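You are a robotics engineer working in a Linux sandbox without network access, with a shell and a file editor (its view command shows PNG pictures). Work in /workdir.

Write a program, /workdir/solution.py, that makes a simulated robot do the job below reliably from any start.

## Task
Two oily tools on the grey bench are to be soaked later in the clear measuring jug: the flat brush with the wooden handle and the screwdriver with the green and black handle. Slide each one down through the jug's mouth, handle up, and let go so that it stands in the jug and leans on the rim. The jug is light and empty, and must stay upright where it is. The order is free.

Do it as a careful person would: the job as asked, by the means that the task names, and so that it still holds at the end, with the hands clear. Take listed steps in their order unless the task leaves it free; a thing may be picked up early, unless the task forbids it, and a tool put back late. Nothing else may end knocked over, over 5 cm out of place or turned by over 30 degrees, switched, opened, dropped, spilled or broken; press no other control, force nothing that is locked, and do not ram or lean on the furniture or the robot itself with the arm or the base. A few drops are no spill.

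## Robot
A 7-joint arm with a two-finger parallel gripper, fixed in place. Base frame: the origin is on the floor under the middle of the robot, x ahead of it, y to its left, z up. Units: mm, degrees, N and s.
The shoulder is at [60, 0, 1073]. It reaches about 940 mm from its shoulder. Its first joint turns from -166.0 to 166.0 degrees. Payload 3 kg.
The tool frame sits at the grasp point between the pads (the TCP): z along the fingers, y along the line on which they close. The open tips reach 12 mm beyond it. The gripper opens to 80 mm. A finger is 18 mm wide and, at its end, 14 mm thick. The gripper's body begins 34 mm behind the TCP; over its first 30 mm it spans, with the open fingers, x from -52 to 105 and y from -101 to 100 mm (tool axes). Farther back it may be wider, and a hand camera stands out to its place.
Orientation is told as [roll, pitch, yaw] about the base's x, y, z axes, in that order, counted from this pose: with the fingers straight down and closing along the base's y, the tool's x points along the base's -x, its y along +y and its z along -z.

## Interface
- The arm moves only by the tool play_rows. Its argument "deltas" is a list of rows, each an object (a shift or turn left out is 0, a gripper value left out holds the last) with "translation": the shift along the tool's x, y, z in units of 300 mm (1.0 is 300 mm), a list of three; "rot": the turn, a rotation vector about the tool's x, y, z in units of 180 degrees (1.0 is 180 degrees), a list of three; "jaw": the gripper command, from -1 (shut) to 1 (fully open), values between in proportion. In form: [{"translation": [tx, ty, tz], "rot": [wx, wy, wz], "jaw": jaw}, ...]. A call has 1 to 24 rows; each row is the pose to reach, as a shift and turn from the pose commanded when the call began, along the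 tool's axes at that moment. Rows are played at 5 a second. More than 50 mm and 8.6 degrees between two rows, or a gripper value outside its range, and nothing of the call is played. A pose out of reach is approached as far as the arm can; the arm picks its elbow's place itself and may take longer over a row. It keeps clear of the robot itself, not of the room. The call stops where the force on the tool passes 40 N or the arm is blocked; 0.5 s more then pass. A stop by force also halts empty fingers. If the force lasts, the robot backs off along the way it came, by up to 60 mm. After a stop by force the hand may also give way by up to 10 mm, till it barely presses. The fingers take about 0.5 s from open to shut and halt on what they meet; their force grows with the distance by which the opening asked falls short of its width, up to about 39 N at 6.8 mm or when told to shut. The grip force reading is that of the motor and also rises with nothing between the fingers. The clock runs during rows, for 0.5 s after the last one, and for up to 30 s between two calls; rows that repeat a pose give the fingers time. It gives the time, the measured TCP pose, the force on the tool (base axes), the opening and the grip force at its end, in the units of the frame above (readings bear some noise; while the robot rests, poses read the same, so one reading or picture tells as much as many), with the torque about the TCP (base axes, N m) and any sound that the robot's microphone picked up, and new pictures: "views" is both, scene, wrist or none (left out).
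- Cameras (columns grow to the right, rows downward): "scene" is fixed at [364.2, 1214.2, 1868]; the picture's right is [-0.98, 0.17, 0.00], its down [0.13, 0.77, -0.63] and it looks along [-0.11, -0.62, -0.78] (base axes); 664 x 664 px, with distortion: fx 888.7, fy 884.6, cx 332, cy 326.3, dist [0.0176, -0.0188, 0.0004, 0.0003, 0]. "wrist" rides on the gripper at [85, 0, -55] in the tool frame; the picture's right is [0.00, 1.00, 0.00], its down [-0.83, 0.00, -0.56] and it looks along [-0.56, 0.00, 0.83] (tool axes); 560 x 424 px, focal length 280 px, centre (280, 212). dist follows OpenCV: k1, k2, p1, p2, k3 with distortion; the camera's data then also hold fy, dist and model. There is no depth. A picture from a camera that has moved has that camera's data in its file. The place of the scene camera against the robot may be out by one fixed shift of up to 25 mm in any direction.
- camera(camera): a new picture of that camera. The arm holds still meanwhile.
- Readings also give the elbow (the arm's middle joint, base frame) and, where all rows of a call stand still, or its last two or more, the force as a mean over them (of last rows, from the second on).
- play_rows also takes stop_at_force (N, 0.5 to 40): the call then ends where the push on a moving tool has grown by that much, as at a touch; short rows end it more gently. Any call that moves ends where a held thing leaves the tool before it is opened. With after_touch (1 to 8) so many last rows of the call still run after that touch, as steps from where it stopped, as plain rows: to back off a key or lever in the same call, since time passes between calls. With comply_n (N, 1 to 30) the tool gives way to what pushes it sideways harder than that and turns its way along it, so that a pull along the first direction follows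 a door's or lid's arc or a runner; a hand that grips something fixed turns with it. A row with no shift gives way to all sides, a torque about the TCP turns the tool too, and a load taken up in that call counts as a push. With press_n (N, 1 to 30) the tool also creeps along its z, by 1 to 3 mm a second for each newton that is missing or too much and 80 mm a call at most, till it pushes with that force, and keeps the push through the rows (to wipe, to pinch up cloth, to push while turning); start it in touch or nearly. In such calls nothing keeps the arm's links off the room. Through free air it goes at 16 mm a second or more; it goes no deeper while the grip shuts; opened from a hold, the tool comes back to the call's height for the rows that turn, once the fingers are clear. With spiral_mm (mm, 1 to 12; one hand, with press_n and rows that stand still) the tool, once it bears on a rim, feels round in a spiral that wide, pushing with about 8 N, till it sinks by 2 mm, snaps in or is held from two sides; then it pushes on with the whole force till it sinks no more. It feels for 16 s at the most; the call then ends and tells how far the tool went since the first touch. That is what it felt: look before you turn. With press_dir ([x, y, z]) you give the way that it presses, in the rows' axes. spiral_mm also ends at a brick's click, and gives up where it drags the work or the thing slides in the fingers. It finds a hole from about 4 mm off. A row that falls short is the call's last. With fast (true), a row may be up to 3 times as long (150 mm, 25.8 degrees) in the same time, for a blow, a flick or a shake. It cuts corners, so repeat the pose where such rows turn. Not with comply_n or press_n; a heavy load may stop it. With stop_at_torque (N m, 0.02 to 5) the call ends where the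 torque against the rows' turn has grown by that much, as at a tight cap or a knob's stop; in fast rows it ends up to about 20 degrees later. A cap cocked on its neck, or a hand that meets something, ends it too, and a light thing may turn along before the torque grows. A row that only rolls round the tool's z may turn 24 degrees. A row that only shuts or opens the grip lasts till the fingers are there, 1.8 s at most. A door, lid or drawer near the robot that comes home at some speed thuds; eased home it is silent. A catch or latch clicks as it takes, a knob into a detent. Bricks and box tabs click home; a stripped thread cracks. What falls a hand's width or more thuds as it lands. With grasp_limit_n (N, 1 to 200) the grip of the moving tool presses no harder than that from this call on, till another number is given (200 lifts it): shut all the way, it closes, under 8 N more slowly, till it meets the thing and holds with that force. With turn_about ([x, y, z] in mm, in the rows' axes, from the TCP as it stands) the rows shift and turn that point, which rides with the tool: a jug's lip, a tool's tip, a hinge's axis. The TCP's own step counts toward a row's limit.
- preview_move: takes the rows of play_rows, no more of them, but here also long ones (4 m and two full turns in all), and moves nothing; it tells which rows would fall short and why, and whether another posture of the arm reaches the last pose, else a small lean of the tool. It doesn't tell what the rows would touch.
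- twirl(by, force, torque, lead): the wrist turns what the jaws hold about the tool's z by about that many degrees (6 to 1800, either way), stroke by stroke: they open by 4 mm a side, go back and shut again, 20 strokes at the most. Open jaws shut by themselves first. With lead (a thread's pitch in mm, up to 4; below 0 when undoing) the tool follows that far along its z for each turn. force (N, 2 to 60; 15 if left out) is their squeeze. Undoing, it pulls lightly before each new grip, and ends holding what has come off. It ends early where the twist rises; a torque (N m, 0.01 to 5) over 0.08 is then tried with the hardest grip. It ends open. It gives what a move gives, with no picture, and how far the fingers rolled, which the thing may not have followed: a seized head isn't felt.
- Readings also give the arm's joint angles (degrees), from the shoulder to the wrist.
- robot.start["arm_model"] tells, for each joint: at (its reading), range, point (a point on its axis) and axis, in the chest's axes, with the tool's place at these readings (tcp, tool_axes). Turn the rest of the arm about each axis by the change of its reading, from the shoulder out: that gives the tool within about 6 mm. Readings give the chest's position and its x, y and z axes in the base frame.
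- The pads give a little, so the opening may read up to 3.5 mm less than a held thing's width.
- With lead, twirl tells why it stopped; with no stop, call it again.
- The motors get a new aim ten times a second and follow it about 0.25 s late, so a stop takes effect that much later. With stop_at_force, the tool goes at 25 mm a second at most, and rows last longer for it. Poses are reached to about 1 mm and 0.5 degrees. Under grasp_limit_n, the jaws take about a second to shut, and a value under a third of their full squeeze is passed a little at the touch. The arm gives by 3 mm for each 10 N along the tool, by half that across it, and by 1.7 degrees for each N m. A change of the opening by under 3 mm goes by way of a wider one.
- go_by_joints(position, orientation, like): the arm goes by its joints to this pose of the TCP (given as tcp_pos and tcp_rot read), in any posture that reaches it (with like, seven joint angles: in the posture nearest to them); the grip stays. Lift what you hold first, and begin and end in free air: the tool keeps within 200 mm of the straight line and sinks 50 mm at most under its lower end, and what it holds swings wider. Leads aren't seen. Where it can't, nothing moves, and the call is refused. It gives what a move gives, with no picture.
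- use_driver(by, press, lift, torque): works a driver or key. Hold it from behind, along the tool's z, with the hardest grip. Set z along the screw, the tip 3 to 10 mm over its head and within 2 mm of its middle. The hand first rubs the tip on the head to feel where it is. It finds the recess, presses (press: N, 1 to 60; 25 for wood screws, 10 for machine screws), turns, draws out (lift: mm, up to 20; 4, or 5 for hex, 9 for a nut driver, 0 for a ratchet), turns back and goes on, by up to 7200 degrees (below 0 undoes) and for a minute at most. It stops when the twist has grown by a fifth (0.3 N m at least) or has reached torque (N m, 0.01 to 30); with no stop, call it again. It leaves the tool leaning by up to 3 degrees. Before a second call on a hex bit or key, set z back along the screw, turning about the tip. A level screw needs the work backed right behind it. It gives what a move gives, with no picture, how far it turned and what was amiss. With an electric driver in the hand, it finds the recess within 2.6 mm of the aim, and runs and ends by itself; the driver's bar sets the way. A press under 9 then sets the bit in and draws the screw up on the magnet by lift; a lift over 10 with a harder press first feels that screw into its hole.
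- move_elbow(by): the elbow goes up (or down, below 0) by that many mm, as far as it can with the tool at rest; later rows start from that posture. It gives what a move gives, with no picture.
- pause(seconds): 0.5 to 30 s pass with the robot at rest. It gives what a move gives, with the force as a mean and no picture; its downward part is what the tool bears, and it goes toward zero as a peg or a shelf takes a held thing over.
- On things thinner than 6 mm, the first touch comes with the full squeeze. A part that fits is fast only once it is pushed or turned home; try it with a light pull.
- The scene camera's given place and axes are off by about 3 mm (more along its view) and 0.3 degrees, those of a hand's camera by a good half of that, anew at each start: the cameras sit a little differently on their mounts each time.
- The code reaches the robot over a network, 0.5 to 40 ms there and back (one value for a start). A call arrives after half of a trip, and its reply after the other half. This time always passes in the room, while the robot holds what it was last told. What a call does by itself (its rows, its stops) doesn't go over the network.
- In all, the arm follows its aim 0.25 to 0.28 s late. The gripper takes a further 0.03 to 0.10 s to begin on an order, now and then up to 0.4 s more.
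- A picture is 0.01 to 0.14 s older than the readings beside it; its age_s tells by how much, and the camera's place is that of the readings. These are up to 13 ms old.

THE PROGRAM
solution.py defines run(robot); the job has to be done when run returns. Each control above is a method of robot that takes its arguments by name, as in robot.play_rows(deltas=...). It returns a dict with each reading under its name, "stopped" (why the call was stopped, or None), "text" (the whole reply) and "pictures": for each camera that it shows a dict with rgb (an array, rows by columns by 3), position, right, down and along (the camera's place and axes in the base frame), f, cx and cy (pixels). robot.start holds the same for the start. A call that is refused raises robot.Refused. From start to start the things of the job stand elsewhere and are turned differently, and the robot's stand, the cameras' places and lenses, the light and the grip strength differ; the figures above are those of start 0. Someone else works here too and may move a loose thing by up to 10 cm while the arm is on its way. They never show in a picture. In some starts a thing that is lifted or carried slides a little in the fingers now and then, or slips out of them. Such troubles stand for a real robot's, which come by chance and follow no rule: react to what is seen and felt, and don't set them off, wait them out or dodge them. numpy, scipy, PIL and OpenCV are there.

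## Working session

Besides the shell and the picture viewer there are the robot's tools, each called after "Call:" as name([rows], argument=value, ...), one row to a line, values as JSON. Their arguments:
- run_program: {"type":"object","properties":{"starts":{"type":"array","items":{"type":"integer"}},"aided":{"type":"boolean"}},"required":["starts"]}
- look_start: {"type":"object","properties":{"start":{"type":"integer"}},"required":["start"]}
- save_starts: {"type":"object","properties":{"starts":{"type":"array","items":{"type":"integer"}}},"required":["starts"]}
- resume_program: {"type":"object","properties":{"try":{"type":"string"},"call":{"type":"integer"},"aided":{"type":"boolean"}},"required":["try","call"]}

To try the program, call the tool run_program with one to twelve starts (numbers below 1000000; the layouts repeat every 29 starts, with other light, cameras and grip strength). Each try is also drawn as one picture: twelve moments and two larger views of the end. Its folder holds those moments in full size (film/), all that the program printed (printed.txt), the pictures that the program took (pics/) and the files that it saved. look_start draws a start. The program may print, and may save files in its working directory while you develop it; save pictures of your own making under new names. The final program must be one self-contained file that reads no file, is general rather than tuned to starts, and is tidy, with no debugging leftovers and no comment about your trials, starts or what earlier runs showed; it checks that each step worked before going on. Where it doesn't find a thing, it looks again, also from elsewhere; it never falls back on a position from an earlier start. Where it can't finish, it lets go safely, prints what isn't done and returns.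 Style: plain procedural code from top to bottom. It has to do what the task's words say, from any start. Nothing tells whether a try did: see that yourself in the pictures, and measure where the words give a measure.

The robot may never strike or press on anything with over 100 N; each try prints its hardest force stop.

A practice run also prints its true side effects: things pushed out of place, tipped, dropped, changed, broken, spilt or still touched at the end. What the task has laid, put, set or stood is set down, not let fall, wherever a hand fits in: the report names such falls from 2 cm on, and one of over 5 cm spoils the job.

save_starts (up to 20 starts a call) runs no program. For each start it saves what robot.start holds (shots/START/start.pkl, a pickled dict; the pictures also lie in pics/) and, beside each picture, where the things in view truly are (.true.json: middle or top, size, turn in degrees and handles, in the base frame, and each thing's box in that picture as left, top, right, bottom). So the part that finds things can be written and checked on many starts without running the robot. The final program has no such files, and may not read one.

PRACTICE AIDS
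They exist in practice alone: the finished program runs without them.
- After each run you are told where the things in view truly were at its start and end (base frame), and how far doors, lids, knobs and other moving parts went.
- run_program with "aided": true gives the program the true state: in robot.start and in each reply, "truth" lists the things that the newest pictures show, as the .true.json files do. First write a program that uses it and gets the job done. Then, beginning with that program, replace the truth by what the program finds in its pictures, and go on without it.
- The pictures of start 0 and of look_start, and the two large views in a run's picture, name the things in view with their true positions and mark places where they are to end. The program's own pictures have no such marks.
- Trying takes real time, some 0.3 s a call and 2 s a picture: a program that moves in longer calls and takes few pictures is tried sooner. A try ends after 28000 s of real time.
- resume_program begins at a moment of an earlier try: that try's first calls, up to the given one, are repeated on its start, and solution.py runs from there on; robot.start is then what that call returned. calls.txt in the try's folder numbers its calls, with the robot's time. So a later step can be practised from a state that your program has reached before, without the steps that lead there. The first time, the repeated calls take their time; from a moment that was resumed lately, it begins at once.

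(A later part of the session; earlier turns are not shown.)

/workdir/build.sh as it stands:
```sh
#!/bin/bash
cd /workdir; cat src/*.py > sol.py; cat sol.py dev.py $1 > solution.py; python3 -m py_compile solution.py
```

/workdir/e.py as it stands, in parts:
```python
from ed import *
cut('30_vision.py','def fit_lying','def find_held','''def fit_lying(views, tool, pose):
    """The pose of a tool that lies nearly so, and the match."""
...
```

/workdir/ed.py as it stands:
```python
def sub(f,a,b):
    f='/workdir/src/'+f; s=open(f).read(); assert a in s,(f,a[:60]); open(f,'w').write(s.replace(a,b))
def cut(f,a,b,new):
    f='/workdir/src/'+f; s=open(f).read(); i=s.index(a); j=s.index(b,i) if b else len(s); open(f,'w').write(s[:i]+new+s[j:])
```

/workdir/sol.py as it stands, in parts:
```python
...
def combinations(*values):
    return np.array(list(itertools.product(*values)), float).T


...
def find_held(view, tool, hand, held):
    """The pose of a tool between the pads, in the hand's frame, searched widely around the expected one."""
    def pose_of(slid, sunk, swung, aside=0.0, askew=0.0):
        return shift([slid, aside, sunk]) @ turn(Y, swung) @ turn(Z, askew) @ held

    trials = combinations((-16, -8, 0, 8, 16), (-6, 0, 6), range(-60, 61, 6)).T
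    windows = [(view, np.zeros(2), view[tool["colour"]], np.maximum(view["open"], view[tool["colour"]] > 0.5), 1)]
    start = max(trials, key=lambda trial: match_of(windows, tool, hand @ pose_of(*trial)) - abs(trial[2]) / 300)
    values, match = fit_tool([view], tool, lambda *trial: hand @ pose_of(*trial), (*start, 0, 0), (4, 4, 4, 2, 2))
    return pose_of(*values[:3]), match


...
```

```bash
cd /workdir && cat src/35_map.py src/40_move.py src/50_plan.py
```

```text
# ---------------------------------------------------------------- the lie of the bench

def surface_points(views):
    """Points in space at which the first picture's fine detail shows in the other pictures too."""
    first = views[0]
    rows, columns = np.indices(first["grey"].shape)
    rays = (first["along"] + ((columns + 0.5 - first["cx"]) / first["f"])[..., None] * first["right"]
            + ((rows + 0.5 - first["cy"]) / first["f"])[..., None] * first["down"])
    corners = rays[[130, 130, 290, 290], [170, 390, 390, 170]]
    details = [np.dstack([cv2.GaussianBlur(view["grey"], (0, 0), 0.8) - cv2.GaussianBlur(view["grey"], (0, 0), 2.5),
                          view["open"]]) for view in views]
    own = details[0][..., 0]
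    heights = BENCH + np.arange(-24.0, 180, 3)
    misfits = []
    for height in heights:
        square = first["position"] + corners * (height - first["position"][2]) / corners[:, 2:]
        apart, strength, count = 0, 0, 0
        for view, detail in zip(views[1:], details[1:]):
            warp = cv2.getPerspectiveTransform(*(project(v, square).astype(np.float32) for v in (view, first)))
            other, valid = cv2.split(cv2.warpPerspective(detail, warp, own.shape[::-1]))
            apart, strength = apart + valid * (own - other) ** 2, strength + valid * (own ** 2 + other ** 2)
            count = count + valid
        misfit = (cv2.blur(apart, (7, 7)) + 2e-5) / (cv2.blur(strength, (7, 7)) + 2e-5)
        misfits.append(np.where(count > 1.9, misfit, 1))
    misfits = np.array(misfits)
    best, least = misfits.argmin(0), misfits.min(0)
    rival = np.where(np.abs(np.arange(len(heights))[:, None, None] - best) > 5, misfits, 1).min(0)
    sure = ((least < 0.3) & (rival > 1.6 * least + 0.15) & (best > 1) & (best < len(heights) - 2)
            & (first["open"] > 0) & (rays[..., 2] < -0.45 * length_of(rays)))
    return first["position"] + rays[sure] * (heights[best[sure]] - first["position"][2])[:, None] / rays[sure][:, 2:]


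def highest_per_cell(points, cell=5.0):
    points = points[np.argsort(-points[:, 2])]
    return points[np.unique(np.round(points[:, :2] / cell) @ [1, 4096], return_index=True)[1]]


def without_specks(points):
    points = highest_per_cell(points)
    return points[cKDTree(points).query(points, k=[8])[0][:, 0] < 12]


def add_to_map(job, views, middle):
    """Note what stands on the bench, and where the bench is, as far as two pictures agree on it."""
    clouds = [surface_points(views[k:] + views[:k]) for k in range(len(views))]
    agreed = []
    for k, cloud in enumerate(clouds):
        others = cKDTree(np.vstack(clouds[:k] + clouds[k + 1:]))
        agreed.append(cloud[others.query(cloud, k=[12], distance_upper_bound=5)[0][:, 0] < 5])
    points = without_specks(np.vstack(agreed))
    points = points[(length_of(points[:, :2] - middle[:2]) < 420) & (length_of(points[:, :2]) > STAND_RADIUS)]
    older = job["clutter"][length_of(job["clutter"][:, :2] - middle[:2]) > 150]
    job["clutter"] = np.vstack([older, points[points[:, 2] > BENCH + 13]])
    job["bench"] = np.vstack([job["bench"], points[np.abs(points[:, 2] - BENCH) < 7]])


def unmap_known_things(job):
    """Take the tools and the jug out of the map, since they are known by their poses."""
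    points = job["clutter"]
    keep = np.ones(len(points), bool)
    for tool in TOOLS:
        if tool["name"] in job["lying"]:
            pose = job["lying"][tool["name"]]
            keep &= distance_to_tool(tool, pose, points * [1, 1, 0] + balance_point(tool, pose) * Z) > 16
        if tool["name"] in job["standing"]:
            keep &= distance_to_tool(tool, job["standing"][tool["name"]], points) > 20
    if job["jug"] is not None:
        keep &= length_of(points[:, :2] - place_of(job["jug"])[:2]) > RIM_RADIUS + 12
        keep &= cKDTree(moved(job["jug"], JUG_OUTLINE)[:, :2]).query(points[:, :2])[0] > 12
    job["clutter"] = points[keep]


def obstacles(job, but=None):
    """Everything known to stand around, but for one tool, as a search tree of points down to the bench."""
    tops = [without_specks(job["clutter"]), job["arm"]["points"][0] + 110 * direction(np.arange(0, 360, 6.0))]
    if job["jug"] is not None:
        tops.append(moved(job["jug"], JUG_OUTLINE))
    for tool in TOOLS:
        for poses in (job["lying"], job["standing"]):
            if tool is not but and tool["name"] in poses:
                tops.append(moved(poses[tool["name"]], tool_points(tool, 4, 24)))
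    columns = (highest_per_cell(np.vstack(tops))[:, None] - np.arange(0, 350, 6.0)[:, None] * Z).reshape(-1, 3)
    return cKDTree(columns[columns[:, 2] > BENCH])


def room_for(tree, poses, points, most=30.0):
    """For each pose, the least distance from the points that ride on it to an obstacle."""
    return np.minimum(tree.query(moved(poses, points), distance_upper_bound=most)[0].min(-1), most)


def hand_room(tree, hands, opening, most=30.0):
    """For each pose of the hand, the room to spare around its fingers and its body."""
    above_bench = moved(hands, PALM)[..., 2].min(-1) - BENCH
    palm = np.minimum(room_for(tree, hands, PALM, most + 7), above_bench) - 7
    return np.minimum(palm, room_for(tree, hands, finger_points(opening), most + 3) - 3)


def arm_room(tree, arm, joints, most=30.0):
    """For each posture, the room to spare around the forearm and the wrist."""
    hands, points, axes = forward(arm, joints)
    elbow, wrist, bulge = points[:, 3], points[:, 5], 45 * axes[:, 5]
    middles = [wrist + share * (elbow - wrist) for share in np.linspace(0.2, 1, 9)]
    middles += [wrist + share * (elbow - wrist) + side * bulge for share in (0, 0.15, 0.3) for side in (-1, 1)]
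    middles = np.stack(middles + [moved(hands, [-205 * Z])[:, 0]], axis=1)
    distance = np.minimum(tree.query(middles, distance_upper_bound=most + 75)[0], middles[..., 2] - BENCH)
    return np.minimum(distance.min(1) - 75, most)


def inside_bench(job, points):
    """How far points lie inside the part of the bench that has been seen."""
    ways = direction(np.arange(0, 360, 10.0))
    return (np.percentile(job["bench"] @ ways.T, 99.5, axis=0) - points @ ways.T).min(-1)


def footing(job, tool, poses, roll):
    """How far inside the bench's edge a tool in these poses would still lie after rolling so far to either side."""
    spots = combinations((-45, 45), (-roll, roll), [0]).T + tool["balance"] * X
    return inside_bench(job, moved(poses, spots)).min(-1)


# ---------------------------------------------------------------- moving

def note(job, reply):
    """Keep the readings of a reply, and notice if the held tool has gone."""
    roll, pitch, yaw = reply["tcp_rot"]
    job["hand"] = shift(reply["tcp_pos"]) @ turn(Z, yaw) @ turn(Y, pitch) @ turn(X, roll) @ FINGERS_DOWN
    job["joints"], job["opening"] = np.array(reply["joint angles"]), reply["width"]
    tool = job["holding"]
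    if tool and (job["opening"] < 3 or "left" in (reply["stopped"] or "")):
        job["holding"], job["last seen"][tool["name"]] = None, balance_point(tool, job["hand"] @ job["held"])
        raise Trouble(f"the {tool['name']} slipped out of the fingers")
    return reply


def set_jaws(job, opening):
    note(job, job["robot"].play_rows(deltas=[{"jaw": float(np.clip(opening / 40 - 1, -1, 1))}] * 3))


def rows_to(job, goal, stride):
    offset, twist = place_of(np.linalg.inv(job["hand"]) @ goal), turn_between(job["hand"], goal)
    count = int(np.clip(np.ceil(max(length_of(offset) / stride, length_of(twist) / 5)), 1, 22))
    return [{"translation": (offset * share / 300).tolist(), "rot": (twist * share / 180).tolist()}
            for share in np.minimum(np.arange(1, count + 3) / count, 1)]


def slide(job, goal, stride=25.0, touch=None):
    """Move in a straight line, with touch until the push has grown by that much; tells whether it arrived."""
    guard = {"stop_at_force": touch} if touch else {}
    for tolerance in (2.5, 5.0):
        if note(job, job["robot"].play_rows(deltas=rows_to(job, goal, stride), **guard))["stopped"]:
            break
        if length_of(place_of(goal) - place_of(job["hand"])) < tolerance:
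            return True
    return False


def slide_to(job, goal, stride=25.0, touch=None):
    if not slide(job, goal, stride, touch):
        raise Trouble("the hand did not get to where it should")


def rise(job, height, stride=25.0):
    slide(job, shift(height * Z) @ job["hand"], stride)


def hop(job, joints, splits=2):
    goal = forward(job["arm"], joints)[0][0]
    angles = Rotation.from_matrix((goal @ FINGERS_DOWN)[:3, :3]).as_euler("xyz", degrees=True)
    try:
        reply = job["robot"].go_by_joints(position=place_of(goal).tolist(), orientation=angles.tolist(),
                                          like=joints.tolist())
    except job["robot"].Refused:
        if not splits:
            raise Trouble("the arm found no way to its goal") from None
        hop(job, (job["joints"] + joints) / 2, splits - 1)
        hop(job, joints, splits - 1)
        return
    if note(job, reply)["stopped"]:
        raise Trouble("the arm was stopped on its way")


def room_on_way(job, tree, postures):
    """For each posture, the room above a safe height, around the hand and its load, and around the arm."""
    hands = forward(job["arm"], postures)[0]
    points = np.vstack([PALM, finger_points(job["opening"])])
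    if job["holding"]:
        points = np.vstack([points, moved(job["held"], tool_points(job["holding"]))])
    return np.column_stack([moved(hands, points)[..., 2].min(1) - BENCH - 50, room_for(tree, hands, points, 60),
                            arm_room(tree, job["arm"], postures, 60) + 20])


def travel(job, joints):
    """Go to a posture by way of the joints, first up and last down as far as the things on the way ask for.

    Where no way has ample room, the highest one is taken if it is nowhere much tighter than at its ends.
    """
    arm, tree = job["arm"], obstacles(job)
    goal = forward(arm, joints)[0][0]
    heights = np.arange(0, 300, 40.0)
    starts, ends = (postures[np.cumprod(reached | (heights == 0)) > 0] for postures, reached in (
        inverse(arm, shift(heights[:, None] * Z) @ pose, posture)
        for pose, posture in ((job["hand"], job["joints"]), (goal, joints))))
    for up, down in sorted(np.ndindex(len(starts), len(ends)), key=lambda pair: sum(pair) + max(pair)):
        span = np.abs(ends[down] - starts[up]).max()
        room = room_on_way(job, tree, np.linspace(starts[up], ends[down], int(span / 5) + 3))
        if room.min() > 40:
            break
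    if (room < np.minimum(room[[0, -1]].min(0) - (10, 3, 10), 15)).any():
        raise Trouble("there is no clear way for the arm")
    if up:
        slide(job, forward(arm, starts[up])[0][0])
    for posture in np.linspace(starts[up], ends[down], int(span / 100) + 2)[1:]:
        hop(job, posture)
    if down:
        slide_to(job, goal)


# ---------------------------------------------------------------- looking

def wrist_view(job):
    picture = job["robot"].camera(camera="wrist")["pictures"]["wrist"]
    position = picture["position"] + job["hand"][:3, :3] @ job["mount error"]
    return prepare({**picture, "position": position}, job["hand"], job["opening"])


def scene_view(job):
    return prepare(job["robot"].camera(camera="scene")["pictures"]["scene"])


def without_load(job, view):
    """The view with the held tool blanked out."""
    rings = section_rings(job["holding"]["sections"] + [0, 4, 4, 0])
    for k in range(len(rings) - 1):
        paint_hull(view["open"], project(view, moved(job["hand"] @ job["held"], rings[k:k + 2].reshape(-1, 3))), 0)
    return view


def survey(job, spot):
    """Pictures of a spot on the bench from above; those taken with an empty hand also go into the map."""
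    arm, target, tool = job["arm"], np.append(spot[:2], BENCH), job["holding"]
    outwards = direction(heading_of(target - arm["points"][0]))
    sideways = np.cross(Z, outwards)
    steps = [55 * sideways - 35 * outwards, -85 * outwards, -55 * sideways - 35 * outwards]
    lean, spin, aside = combinations((-12, 0, 12, 24, 36, 48), range(0, 360, 30), (-125, 125) if tool else (0,))
    eyes = shift(target) @ turn(-sideways, lean) @ turn(Z, spin) @ shift(410 * Z + aside[:, None] * X) @ turn(X, 170)
    hands = eyes @ np.linalg.inv(job["eye"])
    joints, ease = postures_for(arm, hands)
    for step in steps:
        ease = np.minimum(ease, follow(arm, joints, hands, shift(step) @ hands, 1)[1])
    cost = 2 * np.abs(lean) + 0.3 * length_of(joints - job["joints"]) - 2 * np.minimum(ease, 25)
    cost[(ease < 4) | (hand_room(obstacles(job), hands, 80, 60) < 50)] = np.inf
    if np.isinf(cost.min()):
        raise Trouble("the hand camera cannot be brought over that spot")
    if tool:
        cost -= np.minimum(inside_bench(job, balance_point(tool, hands @ job["held"])), 120) / 2
    elif job["opening"] < 75:
        set_jaws(job, 80)
    best = cost.argmin()
    travel(job, joints[best])
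    first, views = job["hand"], []
    for step in [0 * Z] + ([steps[1] * 0.6] if tool else steps):
        slide(job, shift(step) @ first)
        views.append(without_load(job, wrist_view(job)) if tool else wrist_view(job))
    if not tool:
        add_to_map(job, views, target)
        unmap_known_things(job)
    return views


# ---------------------------------------------------------------- planning

def width_at(tool, along):
    """The widest part of a tool between pads that are centred at this distance from the handle's end."""
    return 2 * np.max([section_at(tool, along + step)[..., 1] for step in (-10, 0, 10)], axis=0)


def grip_poses(tool, along, side, tilt, roll):
    """Poses of the hand in a lying tool's frame, with the open finger tips just above the bench.

    With side 0 the camera is towards the tool's tip. Tilt leans the hand over the handle's end.
    """
    turned = turn(X, roll) @ turn(Y, -tilt) @ turn(Z, side) @ turn(X, 180)
    reach = (width_at(tool, along) + FINGER_PLAY) / 2 + 14
    depth = np.abs(turned[:, 2, 0]) * 9 + np.abs(turned[:, 2, 1]) * reach - turned[:, 2, 2] * 12
    pose = lying_pose(tool, 0, 0, 0)
    on_axis = moved(pose, along[:, None] * X)
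    height = np.maximum(0, BENCH + depth + 1.5 - on_axis[:, 2])[:, None]
    return np.linalg.inv(pose) @ shift(on_axis + height * (Z - np.tan(np.radians(roll))[:, None] * Y)) @ turned


def touch_poses(tool, along, skew, tilt):
    """Poses of the shut hand in a lying tool's frame, with the edge of the finger tips on the tool's top."""
    top = along[:, None] * X + section_at(tool, along)[:, 2:] * Z
    return shift(top) @ turn(Z, skew) @ turn(Y, -tilt) @ turn(X, 180) @ shift([9, 0, -10.5])


def placements(job, tool):
    """Ways of sliding a tool into the jug: its last pose, the offset from which it comes, and the merit."""
    jug = job["jug"]
    others = [moved(job["standing"][other["name"]], tool_points(other, 6, 8))
              for other in TOOLS if other["name"] in job["standing"]]
    heading, spin, tip_at, aside, inwards = combinations(
        range(0, 360, 15), (0, 25, 155, 180, 205, 335) if tool["flat"] else range(0, 360, 36),
        range(-36, 13 if tool["flat"] else -8, 6), (-14, -7, 0, 7, 14) if others else (0,), (0, 15, 30))
    poses = leaning_pose(tool, jug, heading, tip_at, aside, spin, RIM_GAP)
    upwards = -poses[:, :3, 0]
    ways = upwards * (JUG_HEIGHT / upwards[:, 2:]) - inwards[:, None] * direction(heading)
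    points = tool_points(tool)
    doubt = np.interp(points[:, 0], (0, 80, tool["length"]), (2, 4, 10))
    shares = (None, 0, 0.15, 0.3, 0.45, 0.6, 0.75, 0.9, 1.1, 1.3)
    rooms = np.full((len(shares), len(poses)), 1.4)
    for room, share in zip(rooms, shares):
        k = np.flatnonzero(rooms.min(0) > 0.2)
        on_way = poses[k] if share is None else shift(LAST_STRETCH * upwards[k] + share * ways[k]) @ poses[k]
        room[k] = np.minimum.reduce([room[k], (room_in_jug(jug, moved(on_way, points)) / doubt).min(1)]
                                    + [distance_to_tool(tool, on_way, other).min(1) / 7 for other in others])
    at_spout = rim_radius(heading - heading_of(jug[:3, 0])) - RIM_RADIUS
    twist = np.abs(np.sin(np.radians(spin))) * tool["flat"]
    merit = (5 * rooms.min(0) + 5 * rooms.mean(0) + 0.25 * np.degrees(np.arccos(upwards[:, 2]))
             - 0.08 * np.abs(aside) - 0.01 * inwards - 0.15 * at_spout - 2 * twist)
    order = [k for k in np.argsort(-merit) if rooms[:, k].min() > 0.2]
    counts, chosen = {}, []
    for k in order:
        tips = counts.setdefault((heading[k], spin[k]), set())
        if len(tips) < 2 and tip_at[k] not in tips:
            tips.add(tip_at[k])
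            chosen.append(k)
    return poses[chosen], ways[chosen], merit[chosen]


def plan_insertion(job, tree, tool, held, options, sloth=0.0):
    """The best of the placements for a tool that is held so, or None; sloth is the cost of a degree of travel."""
    arm, (poses, ways, merit) = job["arm"], options
    if not len(poses):
        return None
    last = poses @ np.linalg.inv(held)
    near = shift(-LAST_STRETCH * poses[:, :3, 0]) @ last
    above, away = shift(1.4 * ways) @ near, last @ shift(-50 * Z)
    joints, ease = postures_for(arm, last)
    k = np.flatnonzero(ease > 5)
    opening = width_at(tool, tool["hold_at"]) + FINGER_PLAY
    room = np.minimum(hand_room(tree, last[k], opening, 12), arm_room(tree, arm, joints[k])) if len(k) else ease[k]
    k, room = k[room > 0], room[room > 0]
    if not len(k):
        return None
    for hands in (near, shift(0.25 * ways) @ near, between(last, away, 0.5), away):
        room = np.minimum(room, hand_room(tree, hands[k], opening, 12))
    start, ease_above = follow(arm, joints[k], last[k], above[k])
    ease = np.minimum.reduce([ease[k], ease_above, follow(arm, joints[k], last[k], away[k], 1)[1]])
    score = merit[k] + 0.7 * np.minimum(room, 10) + 0.3 * np.minimum(ease, 22) - 10 * last[k, 2, 2]
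    score[(room < 0) | (ease < 5)] = -np.inf
    best = np.argmax(score - sloth * length_of(start - job["joints"]))
    if np.isinf(score[best]):
        return None
    return {"pose": poses[k[best]], "way": ways[k[best]], "joints": start[best], "score": score[best]}


def useful_grips(job, tool):
    """The grips at the handle's end from which a tool can go into the jug, and their merits."""
    tree, options = obstacles(job, but=tool), placements(job, tool)
    side, tilt = np.array([(0, 40), (0, 30), (0, 20), (0, 10), (0, 0), (180, 10), (180, 0)], float).T
    grips, merits = [], []
    for k, grip in enumerate(grip_poses(tool, tool["hold_at"] + 0 * tilt, side, tilt, 0 * tilt)):
        plan = plan_insertion(job, tree, tool, np.linalg.inv(grip), options)
        if plan:
            grips += [grip, shift(-6 * X) @ grip]
            merits += [plan["score"] - side[k] / 45 - extra for extra in (0, 2)]
    if not grips:
        raise Trouble(f"there is no way to slide the {tool['name']} into the jug")
    return np.array(grips), np.array(merits)


def rate_grips(job, tree, hands, opening, least_ease=6.0):
    """How well the hand can come straight down to these poses, and the postures above them."""
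    arm, marks = job["arm"], [0 * X, 100 * X, -100 * Z]
    score, above = np.full(len(hands), -np.inf), np.zeros((len(hands), 7))
    joints, ease = postures_for(arm, hands)
    k = np.flatnonzero(ease > least_ease)
    if len(k):
        room = np.minimum(hand_room(tree, hands[k], opening, 12), arm_room(tree, arm, joints[k]))
        above[k], ease_above = follow(arm, joints[k], hands[k], shift(HIGH_HOVER * Z) @ hands[k], 2)
        ease = np.minimum(ease[k], ease_above)
        score[k] = np.where((room > 0) & (ease > least_ease), 0.7 * room + 0.3 * np.minimum(ease, 22), -np.inf)
    for failed in job["failed grips"]:
        score -= 12 * (length_of(moved(hands, marks) - moved(failed, marks)).max(-1) < 22)
    return score, above


def better_places(job, tree, tool, grips, merits, reach, swings):
    """Poses on the bench that suit a lying tool better than its own, the most promising first, and the gain."""
    pose, steps = job["lying"][tool["name"]], sorted(range(-reach, reach + 1, 45), key=abs)
    x, y, swing = combinations(steps, steps, sorted(swings, key=abs))
    middle, distance = balance_point(tool, pose), np.hypot(x, y)
    goals = lying_pose(tool, middle[0] + x, middle[1] + y, heading_of(pose[:3, 0]) + swing)
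    room = room_for(tree, goals, tool_points(tool, 20, 4))
    k = np.union1d(0, np.flatnonzero((room > 14) & (footing(job, tool, goals, 0) > 20) & (distance <= reach)))
    from_robot = length_of(balance_point(tool, goals[k])[:, :2] - job["arm"]["points"][0, :2])
    promise = room[k] / 10 - np.abs(from_robot - 550) / 10 - 20
    opening = width_at(tool, tool["hold_at"]) + FINGER_PLAY + 8
    for grip, merit in zip(grips[::2], merits[::2]):
        promise = np.maximum(promise, merit + rate_grips(job, tree, goals[k] @ grip, opening, 9)[0])
    promise += np.minimum(footing(job, tool, goals[k], tool["rolls"]), EDGE_MARGIN + 20) / 6
    promise -= (distance[k] + np.abs(swing[k])) / 40
    order = np.argsort(-promise)[:min(200, np.count_nonzero(promise > promise[0]))]
    return goals[k[order]], promise[order] - promise[0]


def best_hold(job, tree, tool, grips, opening, cost):
    """The best of these grips on a lying tool, with the posture above it."""
    score, above = rate_grips(job, tree, job["lying"][tool["name"]] @ grips, opening, 2)
    best = np.argmax(score - cost)
    return {"score": score[best] - cost[best], "grip": grips[best], "joints": above[best], "opening": opening}


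def open_ways(job, tree, tool, hold, goals, lift):
    """The numbers of the goals to which the hand can take a lying tool in a straight line at this height."""
    arm, start = job["arm"], job["lying"][tool["name"]] @ hold["grip"]
    load = moved(np.linalg.inv(hold["grip"]), tool_points(tool, 15, 4))
    at_start = room_for(tree, shift(lift * Z) @ start, load)
    k, joints = np.arange(len(goals)), hold["joints"]
    for share, height in [(share, lift) for share in np.linspace(0, 1, 13)] + [(1, 0), (1, HIGH_HOVER)]:
        if len(k):
            hands = shift(height * Z) @ between(start, goals[k] @ hold["grip"], share)
            joints, reached = inverse(arm, hands, joints, steps=8)
            least = np.clip(at_start, min(9, 36 * share), 15 + lift / 10) - 1 if height == lift else 0
            fine = (reached & (ease_of(arm, joints) > 1 + 9 * share) & (arm_room(tree, arm, joints) > 10 * share)
                    & (hand_room(tree, hands, hold["opening"], 3) > 0)
                    & (room_for(tree, hands, load, 40) >= least))
            k, joints = k[fine], joints[fine]
    return k


def best_move(job, tree, tool, holds, places, lifts):
    """The best of these holds together with the best place and height for it, or None."""
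    (goals, gain), plan = places, {"score": -np.inf}
    for lift in lifts:
        for hold in sorted(holds, key=lambda hold: -hold["score"]):
            score = hold["score"] + gain - np.sqrt(lift)
            k = open_ways(job, tree, tool, hold, goals[score > plan["score"]], lift)
            if len(k):
                plan = {**hold, "score": score[k[0]], "goal": goals[k[0]], "lift": lift}
    return plan if "goal" in plan else None


def plan_shift(job, tool, grips, merits, lifts):
    """A grip anywhere on a lying tool, and a place to shift it to where its handle's end is easier to take."""
    tree, holds = obstacles(job, but=tool), []
    for along, side in combinations(np.arange(14, tool["length"] - 12, 14), (0, 180)).T:
        width = width_at(tool, along)
        thick = section_at(tool, along)[2] > 11
        tilt, roll = combinations(range(-45, 46, 15), (-20, -12, 0, 12, 20) if thick else (0,))
        taper = width - 2 * section_at(tool, along + np.array([-10, 10]))[:, 1].min()
        cost = np.abs(roll) / 8 + np.abs(tilt) / 30 + abs(along - tool["balance"]) / 40 + taper / 4 + 3 * (width < 12)
        poses = grip_poses(tool, along + 0 * tilt, side + 0 * tilt, tilt, roll)
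        holds.append(best_hold(job, tree, tool, poses, width + FINGER_PLAY, cost))
    places = better_places(job, tree, tool, grips, merits, 360, range(-150, 151, 30))
    return best_move(job, tree, tool, holds, places, lifts)


def plan_stroke(job, tool, grips, merits):
    """For a tool that the fingers cannot get around: where to press on it, and a place to stroke it to."""
    tree, holds = obstacles(job, but=tool), []
    skew, tilt = combinations(range(0, 360, 15), (15, 30, 45))
    for along in np.arange(20, tool["length"] - 12, 15.0):
        cost = tilt / 30 + abs(along - tool["balance"]) / 40
        holds.append(best_hold(job, tree, tool, touch_poses(tool, along + 0 * tilt, skew, tilt), 0, cost))
    return best_move(job, tree, tool, holds, better_places(job, tree, tool, grips, merits, 135, (0,)), (0,))
```

```bash
cd /workdir && cat src/60_steps.py
```

```text
# ---------------------------------------------------------------- the steps of the job

def unvisited_spot(job, visited):
    """A spot well inside the bench that is not near any of those that have been looked at, or None."""
    distance, heading = combinations((420, 600, 780), range(-90, 91, 15))
    spots = distance[:, None] * direction(heading) + BENCH * Z
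    if not len(job["bench"]):
        return None if visited else spots[np.argmin(np.abs(heading))]
    spots = spots[inside_bench(job, spots) > 120]
    apart = np.min([length_of((spots - spot)[:, :2]) for spot in visited] + [np.full(len(spots), 999)], axis=0)
    return spots[apart.argmax()] if (apart > 200).any() else None


def look_for(job, name, find, guess):
    """Survey where a thing was last seen, then where the scene camera shows it, then the rest of the bench.

    A find counts once it was made from nearly straight above. Gives the pose and the pictures.
    """
    spot, visited = job["last seen"].get(name), []
    for _ in range(10):
        if spot is None:
            spot = guess(scene_view(job))
            if spot is None or any(length_of((spot - other)[:2]) < 60 for other in visited):
                spot = unvisited_spot(job, visited)
            if spot is None:
                break
        visited.append(spot)
        views = survey(job, spot)
        pose, spot = find(views, spot)
        if spot is not None:
            job["last seen"][name] = spot
            if length_of((spot - visited[-1])[:2]) < 130:
                return pose, views
    raise Trouble(f"the {name} was not found")


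def spot_jug(views, middle=SCENE_MIDDLE, reach=800):
    """The jug's pose and its place, or None for both if it does not show clearly."""
    from_scene = len(views) == 1
    jug, clarity = find_jug(views, middle, reach, 30 * from_scene)
    return (jug, place_of(jug)) if clarity > (0.26 if from_scene else 0.15) else (None, None)


def spot_tool(views, tool, middle=SCENE_MIDDLE, reach=900):
    """A lying tool's pose and its place, or None for both if it does not show clearly."""
    pose, match = find_lying(views, tool, middle, reach)
    return (pose, balance_point(tool, pose)) if match > (0.45 if len(views) == 1 else 0.52) else (None, None)


def locate_jug(job):
    jug, views = look_for(job, "jug", lambda views, spot: spot_jug(views, spot, 330),
                          lambda view: spot_jug([view])[1])
    if job["holding"]:
        offset = place_of(jug) - place_of(job["jug"])
        job["standing"] = {name: shift(offset) @ pose for name, pose in job["standing"].items()}
        if length_of(offset) < 10:
            jug = shift(offset) @ job["jug"]
    job["jug"] = jug
    unmap_known_things(job)
    return views


def jug_has_stayed(job):
    """Whether the scene camera shows the jug where it showed it before; None if the jug is hidden from it."""
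    view = scene_view(job)
    before, now = job["jug in scene"], spot_jug([view], place_of(job["jug"]), 150)[1]
    if now is None:
        return None
    job["jug in scene"] = now
    return before is not None and length_of(project(view, now + 100 * Z) - project(view, before + 100 * Z)) < 4


def locate_tool(job, tool):
    """Find where a tool lies, be it flat on the bench or propped up by something."""
    pose, views = look_for(job, tool["name"], lambda views, spot: spot_tool(views, tool, spot, 350),
                           lambda view: spot_tool([view], tool)[1])
    propped, match = fit_freely(views, tool, pose)
    raised = moved(propped, [0 * X, 100 * X])[:, 2] - moved(pose, [0 * X, 100 * X])[:, 2]
    clearly = raised.max() > 7 and match > fit_lying(views, tool, pose)[1] + 0.02
    job["lying"][tool["name"]] = propped if clearly else pose
    unmap_known_things(job)


def come_over(job, tool, grip, joints, opening):
    """Bring the hand close over a lying tool and look again; gives the hand's pose for the grip.

    The grip counts as failed until the tool is held by it.
    """
    pose = job["lying"][tool["name"]]
    job["failed grips"].append(pose @ grip)
    travel(job, joints)
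    set_jaws(job, opening)
    slide_to(job, shift(LOW_HOVER * Z) @ pose @ grip, touch=8)
    seen, match = fit_lying([wrist_view(job)], tool, pose)
    if match < 0.45 or gap_between(tool, seen, pose) > 12:
        raise Trouble(f"the {tool['name']} no longer lies where it lay")
    return seen @ grip


def take_hold(job, tool, grip, joints):
    """Come down on a lying tool and shut the fingers on it."""
    name, along = tool["name"], grip[0, 3]
    width = width_at(tool, along)
    hand = come_over(job, tool, grip, joints, width + FINGER_PLAY)
    slide(job, hand, 5, touch=4)
    if job["hand"][2, 3] > hand[2, 3] + 3:
        raise Trouble(f"the fingers did not get down around the {name}")
    set_jaws(job, 0)
    if not 2 * section_at(tool, along + np.array([-8, 8]))[:, 2].min() - 4 < job["opening"] < width + 5:
        set_jaws(job, width + FINGER_PLAY)
        raise Trouble(f"the fingers did not get hold of the {name}")
    del job["lying"][name], job["failed grips"][-1]
    job["holding"], job["held"], job["gripped at"] = tool, np.linalg.inv(grip), (job["hand"], job["joints"])


def open_fingers(job):
    job["holding"] = None
    set_jaws(job, job["opening"] + FINGER_PLAY - 2)


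def shift_tool(job, tool, plan):
    """Take a lying tool to a better place, skimming the bench unless something is in the way."""
    take_hold(job, tool, plan["grip"], plan["joints"])
    lift = plan["lift"]
    rise(job, lift, 10)
    if not slide(job, shift(lift * Z) @ plan["goal"] @ plan["grip"], 8, touch=10) and lift > SKIM:
        raise Trouble(f"the {tool['name']} did not get over its new place")
    slide(job, shift(-lift * Z) @ job["hand"], 1.5, touch=8 if lift > SKIM else 3)
    if job["hand"][2, 3] > job["gripped at"][0][2, 3] + 10:
        raise Trouble(f"the {tool['name']} did not get down on the bench")
    job["last seen"][tool["name"]] = balance_point(tool, job["hand"] @ job["held"])
    open_fingers(job)
    rise(job, HIGH_HOVER)


def stroke(job, tool, plan):
    """Press lightly on a lying tool with the finger tips and draw it along."""
    hand = come_over(job, tool, plan["grip"], plan["joints"], 0)
    slide(job, shift(5 * Z) @ hand, 5, touch=4)
    slide(job, shift(-5 * Z) @ hand, 1, touch=2)
    if abs(job["hand"][2, 3] - hand[2, 3]) > 5:
        raise Trouble(f"the finger tips did not meet the {tool['name']}")
    way = place_of(plan["goal"]) - place_of(job["lying"].pop(tool["name"]))
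    job["last seen"][tool["name"]] = balance_point(tool, plan["goal"])
    note(job, job["robot"].play_rows(deltas=rows_to(job, shift(way) @ job["hand"], 6), press_n=4,
                                     press_dir=(-job["hand"][2, :3]).tolist()))
    rise(job, HIGH_HOVER)


def pick_up(job, tool):
    """Lift a tool by its handle's end; from an awkward place or the bench's edge, move it to a better one first."""
    for moves in range(6):
        locate_tool(job, tool)
        pose = job["lying"][tool["name"]]
        grips, merits = useful_grips(job, tool)
        opening = width_at(tool, tool["hold_at"]) + FINGER_PLAY
        score, above = rate_grips(job, obstacles(job, but=tool), pose @ grips, opening)
        best = np.argmax(score + merits)
        possible = np.isfinite(score[best])
        good = merits[best] > merits.max() - 6 and footing(job, tool, pose, tool["rolls"]) > EDGE_MARGIN
        lifts = (SKIM,) if possible else (SKIM, 110, 220)
        plan = None if possible and (good or moves > 1) else plan_shift(job, tool, grips, merits, lifts)
        if plan:
            shift_tool(job, tool, plan)
        elif possible:
            take_hold(job, tool, grips[best], above[best])
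            job["held as seen"], match = find_held(wrist_view(job), tool, job["hand"], job["held"])
            if match < 0.5 or gap_between(tool, job["held as seen"], job["held"]) > 20:
                open_fingers(job)
                raise Trouble(f"the {tool['name']} is not held by its handle's end")
            rise(job, HIGH_HOVER, 10)
            return
        else:
            plan = plan_stroke(job, tool, grips, merits)
            if plan is None:
                break
            stroke(job, tool, plan)
    raise Trouble(f"the handle of the {tool['name']} cannot be reached")


def check_hold(job):
    """See how the tool sits in the fingers now, compared with the last look; gives how far its ends have moved."""
    tool, before = job["holding"], job["held as seen"]
    seen, match = find_held(wrist_view(job), tool, job["hand"], before)
    if match < 0.55:
        raise Trouble(f"the {tool['name']} does not show in the fingers as it should")
    gap = gap_between(tool, seen, before)
    if gap > 5.5:
        job["held"], job["held as seen"] = seen @ np.linalg.inv(before) @ job["held"], seen
    return gap


def bring_over_jug(job, tool):
    """Carry the held tool to where its way into the jug begins; gives the plan for that way."""
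    check_hold(job)
    for _ in range(3):
        plan = plan_insertion(job, obstacles(job), tool, job["held"], placements(job, tool), 0.015)
        if plan is None:
            break
        travel(job, plan["joints"])
        if check_hold(job) < 15:
            return plan
    raise Trouble(f"the {tool['name']} cannot go into the jug as it is held")


def lower_into_jug(job, tool, plan, just_surveyed):
    """Slide the held tool down through the mouth till it touches the floor; backs out and says so if it cannot."""
    near = shift(-LAST_STRETCH * plan["pose"][:3, 0]) @ plan["pose"]
    trail = []
    for share in (1.4, 1.0, 0.5, 0.0):
        trail.append(job["hand"])
        hand = shift(share * plan["way"]) @ near @ np.linalg.inv(job["held"])
        if not slide(job, hand, 10, touch=3 if share < 1.4 else None):
            break
        if share >= 1 and jug_has_stayed(job) not in ((True, None) if just_surveyed else (True,)):
            break
        if 0 < share < 1.4 and check_hold(job) > 25:
            break
    else:
        trail.append(job["hand"])
        slide(job, plan["pose"] @ shift(8 * X) @ np.linalg.inv(job["held"]), 1.0, touch=2)
        if abs(tip_of(tool, job["hand"] @ job["held"])[2] - tip_of(tool, plan["pose"])[2]) < 10:
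            return True
    for hand in trail[:0:-1]:
        slide(job, hand, 10)
    return False


def stand_in_jug(job, tool):
    """Carry the held tool to the jug, slide it in and let go."""
    for attempt in range(4):
        if attempt:
            locate_jug(job)
        if lower_into_jug(job, tool, bring_over_jug(job, tool), just_surveyed=attempt > 0):
            job["standing"][tool["name"]] = job["hand"] @ job["held"]
            open_fingers(job)
            slide(job, job["hand"] @ shift(-50 * Z), 6)
            rise(job, 70)
            return
    raise Trouble(f"the {tool['name']} did not go into the jug")


def review_jug(job):
    """Look at the jug and note which tools stand in it; gives those that do not."""
    views = locate_jug(job)
    job["standing"] = {}
    for tool in TOOLS:
        pose, match = find_standing(views, tool, job["jug"])
        tip = tip_of(tool, pose) - place_of(job["jug"])
        if match > 0.4 and length_of(tip[:2]) < INSIDE_AT_RIM and tip[2] < 30 and -pose[2, 0] > 0.7:
            job["standing"][tool["name"]] = pose
            job["lying"].pop(tool["name"], None)
    unmap_known_things(job)
    return [tool for tool in TOOLS if tool["name"] not in job["standing"]]


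def let_go_safely(job):
    """Lay a tool that is still held back where it came from, and raise the hand."""
    if job["holding"]:
        hand, joints = job["gripped at"]
        if length_of(place_of(hand) - place_of(job["hand"])) > 10:
            travel(job, follow(job["arm"], joints, hand[None], (shift(HIGH_HOVER * Z) @ hand)[None])[0][0])
            slide(job, hand, 5, touch=8)
        if length_of(place_of(hand) - place_of(job["hand"])) > 40:
            raise Trouble(f"the {job['holding']['name']} could not be laid back")
        open_fingers(job)
    if job["hand"][2, 3] < BENCH + HIGH_HOVER:
        rise(job, HIGH_HOVER)


def begin(robot):
    job = {"robot": robot, "arm": read_arm(robot.start), "clutter": np.zeros((0, 3)), "bench": np.zeros((0, 3)),
           "jug": None, "lying": {}, "standing": {}, "holding": None, "failed grips": []}
    note(job, robot.start)
    wrist, scene = (prepare(robot.start["pictures"][camera]) for camera in ("wrist", "scene"))
    eye = shift(wrist["position"])
    eye[:3, :3] = Rotation.from_matrix(np.column_stack([wrist["right"], wrist["down"], wrist["along"]])).as_matrix()
    job["eye"], job["mount error"] = np.linalg.inv(job["hand"]) @ eye, mount_error(wrist, job["hand"], job["opening"])
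    job["last seen"] = {tool["name"]: spot_tool([scene], tool)[1] for tool in TOOLS}
    job["last seen"]["jug"] = job["jug in scene"] = spot_jug([scene])[1]
    return job


def run(robot):
    job = begin(robot)
    waiting, tries = list(TOOLS), {tool["name"]: 0 for tool in TOOLS}
    for _ in range(2 * MOST_TRIES + 6):
        try:
            let_go_safely(job)
            waiting = review_jug(job)
            if not waiting:
                print("Both tools stand in the jug.")
                return
            tool = min(waiting, key=lambda tool: tries[tool["name"]] // 6)
            if tries[tool["name"]] >= MOST_TRIES:
                break
            tries[tool["name"]] += 1
            pick_up(job, tool)
            stand_in_jug(job, tool)
        except (Trouble, robot.Refused) as trouble:
            print(f"Trouble: {trouble}.")
    try:
        let_go_safely(job)
    except (Trouble, robot.Refused) as trouble:
        print(f"Trouble: {trouble}.")
    print("Not seen standing in the jug: the " + " and the ".join(tool["name"] for tool in waiting) + ".")
```

```bash
cd /workdir && cat t_hard.py && cat dev.py && cat rep.py && ls runs | tail -30
```

```text
import pickle,sys,glob
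from multiprocessing import Pool
from sol import *
N={'screwdriver':'cross screwdriver','brush':'chip brush'}
def layers(view,tool,mode):
    v=dict(view); c=tool['colour']
    if mode==1: v[c]=np.clip(view[c]*3,0,1)
    if mode in (2,3):
        rgb=view['rgb'].astype(np.float32); smooth=cv2.GaussianBlur(rgb,(0,0),1.0)+(3 if mode==2 else 6)
        smooth/=np.median((smooth/smooth[...,1:2]).reshape(-1,3),axis=0); red,green,blue=np.moveaxis(smooth,2,0)
        if c=='green': v[c]=np.clip((np.log(green/np.maximum(red,blue))-0.07)/0.08,0,1)
        else:
            warmth=np.minimum(1.3*np.log(red/green),np.log(green/blue))
            v[c]=(np.clip((warmth-0.05)/0.05,0,1)*np.clip((red-blue-7)/4,0,1)*(red<1.7*green)*(green<2.0*blue)).astype(np.float32)
    return v
def one(d):
    D=pickle.load(open(d+'/dev.pkl','rb')); out=[]; first=None; prev=None
    for i,V in enumerate(D['views']):
        if not V['holding']: first=None; continue
        tool=[t for t in TOOLS if t['name']==V['holding']][0]; t=V['truth'].get(N[tool['name']])
        if not t: continue
        view=prepare(V['pic'],V['hand'],V['opening']); inv=np.linalg.inv(V['hand'])
        c=np.array(t['centre']); dd=c-np.array(t['handles'][0]); dd/=length_of(dd)
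        true=moved(inv,[c,c+dd*100])
        R=[find_held(layers(view,tool,m),tool,V['hand'],V['held']) for m in range(4)]
        est=np.array([moved(p,[tool['length']/2*X,(tool['length']/2+100)*X]) for p,m in R])-true
        if first is None: first=est; continue
        out.append((tool['name'],d[5:],i+1,length_of((est-first)[...,[0,2]]),[m for p,m in R]))
    return out
R=sum(Pool(2).map(one,sorted(glob.glob('runs/02[0-24]_*'))),[])
pickle.dump(R,open('/tmp/hard.pkl','wb'))
for n in N:
    A=[r for r in R if r[0]==n]; E=np.array([r[3] for r in A]); M=np.array([r[4] for r in A]); print(n,len(A))
    for m in range(4): print(m,'mid',np.percentile(E[:,m,0],[50,90,98,100]).round(1),'tip',np.percentile(E[:,m,1],[50,90,98,100]).round(1),'match',np.percentile(M[:,m],[0,10,50]).round(2))


# ================= development wrapper =================
import pickle as _pk, time as _tm, traceback as _tb
_L=open('dev.txt','w'); _D={'views':[], 'truth':None,'t':0,'jobs':[]}
_N={'screwdriver':'cross screwdriver','brush':'chip brush'}
def _log(*a): print('%5.1f'%_D['t'],*a,file=_L,flush=True)
def _r(v,n=0): return np.round(v,n).tolist() if n else np.round(v).astype(int).tolist()
def _ends(tool):
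    t=(_D['truth'] or {}).get(_N[tool['name']])
    if not t: return None
    c=np.array(t['centre']); d=c-np.array(t['handles'][0]); d/=length_of(d)
    if t['tilt']==0: d=direction(t['yaw'])
    return c,d
def _err(tool,pose):
    e=_ends(tool)
    if e is None or pose is None: return ''
    c,d=e; m=moved(pose,[tool['length']/2*X])[0]
    return 'err mid %s dir %s'%(_r(pose[:3,:3].T@(m-c),1),_r(np.degrees(pose[:3,:3].T@(-d))[1:],1))
class _Robot:
    def __init__(s,r): s._r=r; s.start=r.start; s.Refused=r.Refused; s._see(r.start); s.n=0
    def _see(s,x):
        if x.get('truth'):
            new={t['name']:t for t in x['truth']}
            for k in ('cross screwdriver','chip brush','measuring jug'):
                o=_D.setdefault('last',{}).get(k)
                if k in new:
                    if k=='measuring jug' and o and (length_of(np.array(o['centre'])-new[k]['centre'])>1.5 or o['tilt']!=new[k]['tilt']): _log('   JUG MOVED',o['centre'],new[k]['centre'],o['yaw'],new[k]['yaw'],new[k]['tilt'])
                    _D['last'][k]=new[k]
            _D['truth']=new
        _D['t']=x.get('time',_D['t'])
    def __getattr__(s,name):
        def call(**k):
            try: x=getattr(s._r,name)(**k)
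            except s.Refused as e: _log('   REFUSED',name,str(e)[:150]); raise
            s._see(x); s.n+=1
            if x.get('stopped'): _log('   stop',s.n,name,x['stopped'][:110],x.get('force'))
            if name=='go_by_joints' and np.abs(np.array(k['like'])-x['joint angles']).max()>12: _log('   posture off',_r(k['like']),_r(x['joint angles']))
            return x
        return call
def _wrap(name,after=None,before=None):
    if name not in globals(): return
    f=globals()[name]
    def g(*a,**k):
        if before: before(*a,**k)
        t=_tm.process_time(); r=f(*a,**k)
        if after: after(r,_tm.process_time()-t,*a,**k)
        return r
    globals()[name]=g
def _keep(r,t,job):
    _D['views'].append(dict(pic={k:r[k] for k in ('rgb','position','right','down','along','f','cx','cy')},hand=job['hand'],opening=job['opening'],truth=_D['truth'],t=_D['t'],holding=job['holding'] and job['holding']['name'],held=job.get('held'),jug=job['jug']))
_wrap('wrist_view',_keep)
_wrap('scene_view',lambda r,t,job:_D.setdefault('scenes',[]).append(dict(pic={k:v for k,v in r.items() if k not in ('grey','green','wood','open')},t=_D['t'],truth=_D['truth'],joints=job['joints'],jug=job['jug'])))
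_wrap('mount_error',lambda r,*a:_log(' mount',_r(r,1)))
def _jug(r,t,views,*a):
    j=(_D['truth'] or {}).get('measuring jug'); e=''
    if j: e='err %s %d'%(_r((place_of(r[0])-np.array(j['centre'])+14.5*direction(j['yaw']))[:2],1),(heading_of(r[0][:3,0])-j['yaw']+180)%360-180)
    _log(' jug v%d n%d %.2f'%(len(_D['views']),len(views),r[1]),_r(place_of(r[0])[:2]),_r(heading_of(r[0][:3,0])),e)
_wrap('find_jug',_jug)
_wrap('find_lying',lambda r,t,v,tool,*a:_log(' lying',tool['name'],'%.2f'%r[1],None if r[0] is None else (_r(place_of(r[0])[:2]),_r(heading_of(r[0][:3,0]))),_err(tool,r[0])))
_wrap('fit_lying',lambda r,t,v,tool,p:len(v)==1 and 'dist' not in v[0] and _log(' hover v%d'%len(_D['views']),'%.2f'%r[1],'gap %.1f'%gap_between(tool,r[0],p),_err(tool,r[0])))
for _n in ('fit_held','find_held'): _wrap(_n,lambda r,t,v,tool,h,p,_n=_n:_log(' '+_n+' v%d'%len(_D['views']),'%.2f'%r[1],'gap %.1f'%gap_between(tool,r[0],p),'tilt %.1f'%np.degrees(np.arcsin(r[0][2,0])),_r(place_of(np.linalg.inv(r[0])),1),_err(tool,h@r[0])))
_wrap('fit_freely',lambda r,t,v,tool,p:abs(p[2,0])<0.2 and _log(' free %.2f flat %.2f'%(r[1],match_of(windows_on(v,tool,p,12),tool,p)),'raised',_r(moved(r[0],[0*X,100*X])[:,2]-moved(p,[0*X,100*X])[:,2],1),'roll %.0f'%np.degrees(np.arcsin(r[0][2,1])),_err(tool,r[0])))
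def _st(r,t,v,tool,jug):
    if r[1]>0.2:
        tip=tip_of(tool,r[0])-place_of(jug); _log(' standing',tool['name'],'%.2f'%r[1],'tip',_r(tip),'lean %.0f to %.0f'%(np.degrees(np.arccos(-r[0][2,0])),heading_of(-r[0][:3,0])),_err(tool,r[0]),'rim %.1f'%distance_to_tool(tool,r[0],moved(jug,JUG_OUTLINE[:120]*[.96,.96,1])).min())
_wrap('find_standing',_st)
def _pi(r,t,job,tree,tool,held,o,sloth=0):
    if sloth:
        _log(' plan',len(o[0]),r and ('tip',_r(tip_of(tool,r['pose'])-place_of(job['jug'])),'lean %.0f to %.0f'%(np.degrees(np.arccos(-r['pose'][2,0])),heading_of(-r['pose'][:3,0])),'hand tilt %.0f'%np.degrees(np.arccos(-(r['pose']@np.linalg.inv(held))[2,2])),*['%s %.1f'%(k,r[k]) for k in ('score','merit','room','ease') if k in r]),'t%.1f'%t)
_wrap('plan_insertion',_pi)
def _snap(job): _D['jobs'].append({k:(dict(v) if isinstance(v,dict) else v) for k,v in job.items() if k!='robot'})
_wrap('useful_grips',lambda r,t,job,tool:(_snap(job),_log(' grips',_r(r[1][::2],1),'edge %.0f foot %.0f'%(inside_bench(job,balance_point(tool,job['lying'][tool['name']])),footing(job,tool,job['lying'][tool['name']],tool['rolls'])),'t%.1f'%t)))
for _n in ('shift','stroke'): _wrap('plan_'+_n,lambda r,t,job,tool,*a,_n=_n:_log(' '+{'shift':'DRAG','stroke':'STROKE'}[_n],r and (_r(place_of(r['goal'])[:2]),_r(heading_of(r['goal'][:3,0])),'%.1f'%r['score'],'lift',r['lift']),'t%.1f'%t))
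_wrap('take_hold',lambda r,t,job,*a:_log(' holding w',job['opening']),lambda job,tool,grip,*a:_log('take',tool['name'],_r(place_of(grip),1),'z',_r(grip[:3,2],2),'D' if grip[0,0]>0 else 'U'))
_wrap('survey',lambda r,t,job,spot:_log('survey',_r(spot[:2]),'v%d'%len(_D['views']),'t%.1f'%t))
_wrap('open_fingers',None,lambda job:_log('open; tip',_r(tip_of(job['holding'],job['hand']@job['held'])-place_of(job['jug']),1)))
def _sl(r,t,job,goal,*a,**k):
    e=length_of(place_of(goal)-place_of(job['hand']))
    if e>3.5: _log('   slide short %.1f'%e,_r(job['joints']))
_wrap('slide',_sl)
_print=print
def print(*a,**k):
    if not k: _log('PRINT',*a)
    _print(*a,**k)
_run=run
def run(robot):
    t=_tm.process_time()
    try: (globals().get('experiment') or _run)(_Robot(robot))
    except Exception: _log(_tb.format_exc()); raise
    finally:
        _log('cpu %.0f'%(_tm.process_time()-t)); _pk.dump({'views':_D['views'],'jobs':_D['jobs'],'scenes':_D.get('scenes',[])},open('dev.pkl','wb'))
import sys,glob,re
# compact report of a batch: rep.py 013
for f in sorted(glob.glob('runs/%s_start*/dev.txt'%sys.argv[1]),key=lambda f:int(re.findall(r'start(\d+)',f)[0])):
    L=open(f).read().splitlines(); ev=[]
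    for l in L:
        t=l[:5].strip(); b=l[6:].strip()
        if b.startswith('PRINT'): ev.append('[%s %s]'%(t.split('.')[0],b[6:].replace('Trouble: ','').replace('the ','')[:42]))
        elif b.startswith('DRAG'): ev.append('drag'+''.join(re.findall(r"lift', (\d+)",b)) if 'None' not in b else 'nodrag')
        elif b.startswith('STROKE'): ev.append('stroke' if 'None' not in b else 'nostroke')
        elif b.startswith('take'): m=re.findall(r'take (\w+) \[([-\d.]+),.*z \[([-\d.]+), ([-\d.]+)',b)[0]; ev.append('%s@%.0f/%s'%(m[0][:2],float(m[1]),m[2]))
        elif b.startswith('JUG MOVED'): n=list(map(float,re.findall(r'-?[\d.]+',b))); ev.append('JUG%+.0f,%+.0f'%(n[3]-n[0],n[4]-n[1])+(' TILT%d'%n[8] if n[8] else ''))
        elif b.startswith('plan'): m=re.findall(r"lean (\d+) to (-?\d+)', 'hand tilt (\d+)",b); ev.append('P%s>%s/h%s'%m[0] if m else 'NOPLAN')
        elif b.startswith('jug') and ' n1 ' in b and not b.startswith('jug v0'): ev.append('s'+b.split()[3][1:])
        elif b.startswith('jug') and ' n2 ' in b: ev.append('L'+b.split()[3][1:])
        elif b.startswith('REFUSED'): ev.append('REF')
        elif b.startswith('stop') and 'as much as was asked' not in b and 'left the tool' not in b: ev.append('STOP(%s)'%b[10:70])
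        elif 'Traceback' in l: ev.append('CRASH '+L[-3][:150])
    st=[re.findall(r'standing (\w\w).* ([\d.]+) tip (.*) lean (\d+) to (-?\d+).*rim (.*)',l) for l in L[-4:]]
    print(re.findall(r'start(\d+)',f)[0]+':',' '.join(ev),*['%s %s %s>%s r%s'%(s[0][0],s[0][2].replace(' ',''),s[0][3],s[0][4],s[0][5]) for s in st if s])
022_start215
022_start216
022_start217
022_start218
022_start220
022_start221
022_start222
022_start223
022_start224
022_start225
022_start226
022_start227
023_start232
023_start236
023_start247
023_start250
023_start254
023_start255
023_start261
023_start279
024_start232
024_start236
025_start247
025_start250
025_start254
025_start255
025_start261
025_start262
025_start263
025_start279
```

```bash
cd /workdir && rm -rf src_bak_025 && cp -r src src_bak_025 && python3 - <<'E'
from ed import *
sub('30_vision.py','''    trials = combinations((-16, -8, 0, 8, 16), (-6, 0, 6), range(-60, 61, 6)).T
    windows = [(view, np.zeros(2), view[tool["colour"]], np.maximum(view["open"], view[tool["colour"]] > 0.5), 1)]
''','''    seen = np.minimum(3 * view[tool["colour"]], 1)    # in the hand's shade a faint colour counts in full
    view = {**view, tool["colour"]: seen}
    windows = [(view, np.zeros(2), seen, np.maximum(view["open"], seen > 0.5), 1)]
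    trials = combinations((-16, -8, 0, 8, 16), (-6, 0, 6), range(-60, 61, 6)).T
''')
E
./build.sh && grep -n -A14 "^def find_held" sol.py && tail -3 solution.py
```

```text
449:def find_held(view, tool, hand, held):
450-    """The pose of a tool between the pads, in the hand's frame, searched widely around the expected one."""
451-    def pose_of(slid, sunk, swung, aside=0.0, askew=0.0):
452-        return shift([slid, aside, sunk]) @ turn(Y, swung) @ turn(Z, askew) @ held
453-
454-    seen = np.minimum(3 * view[tool["colour"]], 1)    # in the hand's shade a faint colour counts in full
455-    view = {**view, tool["colour"]: seen}
456-    windows = [(view, np.zeros(2), seen, np.maximum(view["open"], seen > 0.5), 1)]
457-    trials = combinations((-16, -8, 0, 8, 16), (-6, 0, 6), range(-60, 61, 6)).T
458-    start = max(trials, key=lambda trial: match_of(windows, tool, hand @ pose_of(*trial)) - abs(trial[2]) / 300)
459-    values, match = fit_tool([view], tool, lambda *trial: hand @ pose_of(*trial), (*start, 0, 0), (4, 4, 4, 2, 2))
460-    return pose_of(*values[:3]), match
461-
462-
463-def fit_freely(views, tool, pose):
    except Exception: _log(_tb.format_exc()); raise
    finally:
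        _log('cpu %.0f'%(_tm.process_time()-t)); _pk.dump({'views':_D['views'],'jobs':_D['jobs'],'scenes':_D.get('scenes',[])},open('dev.pkl','wb'))
```

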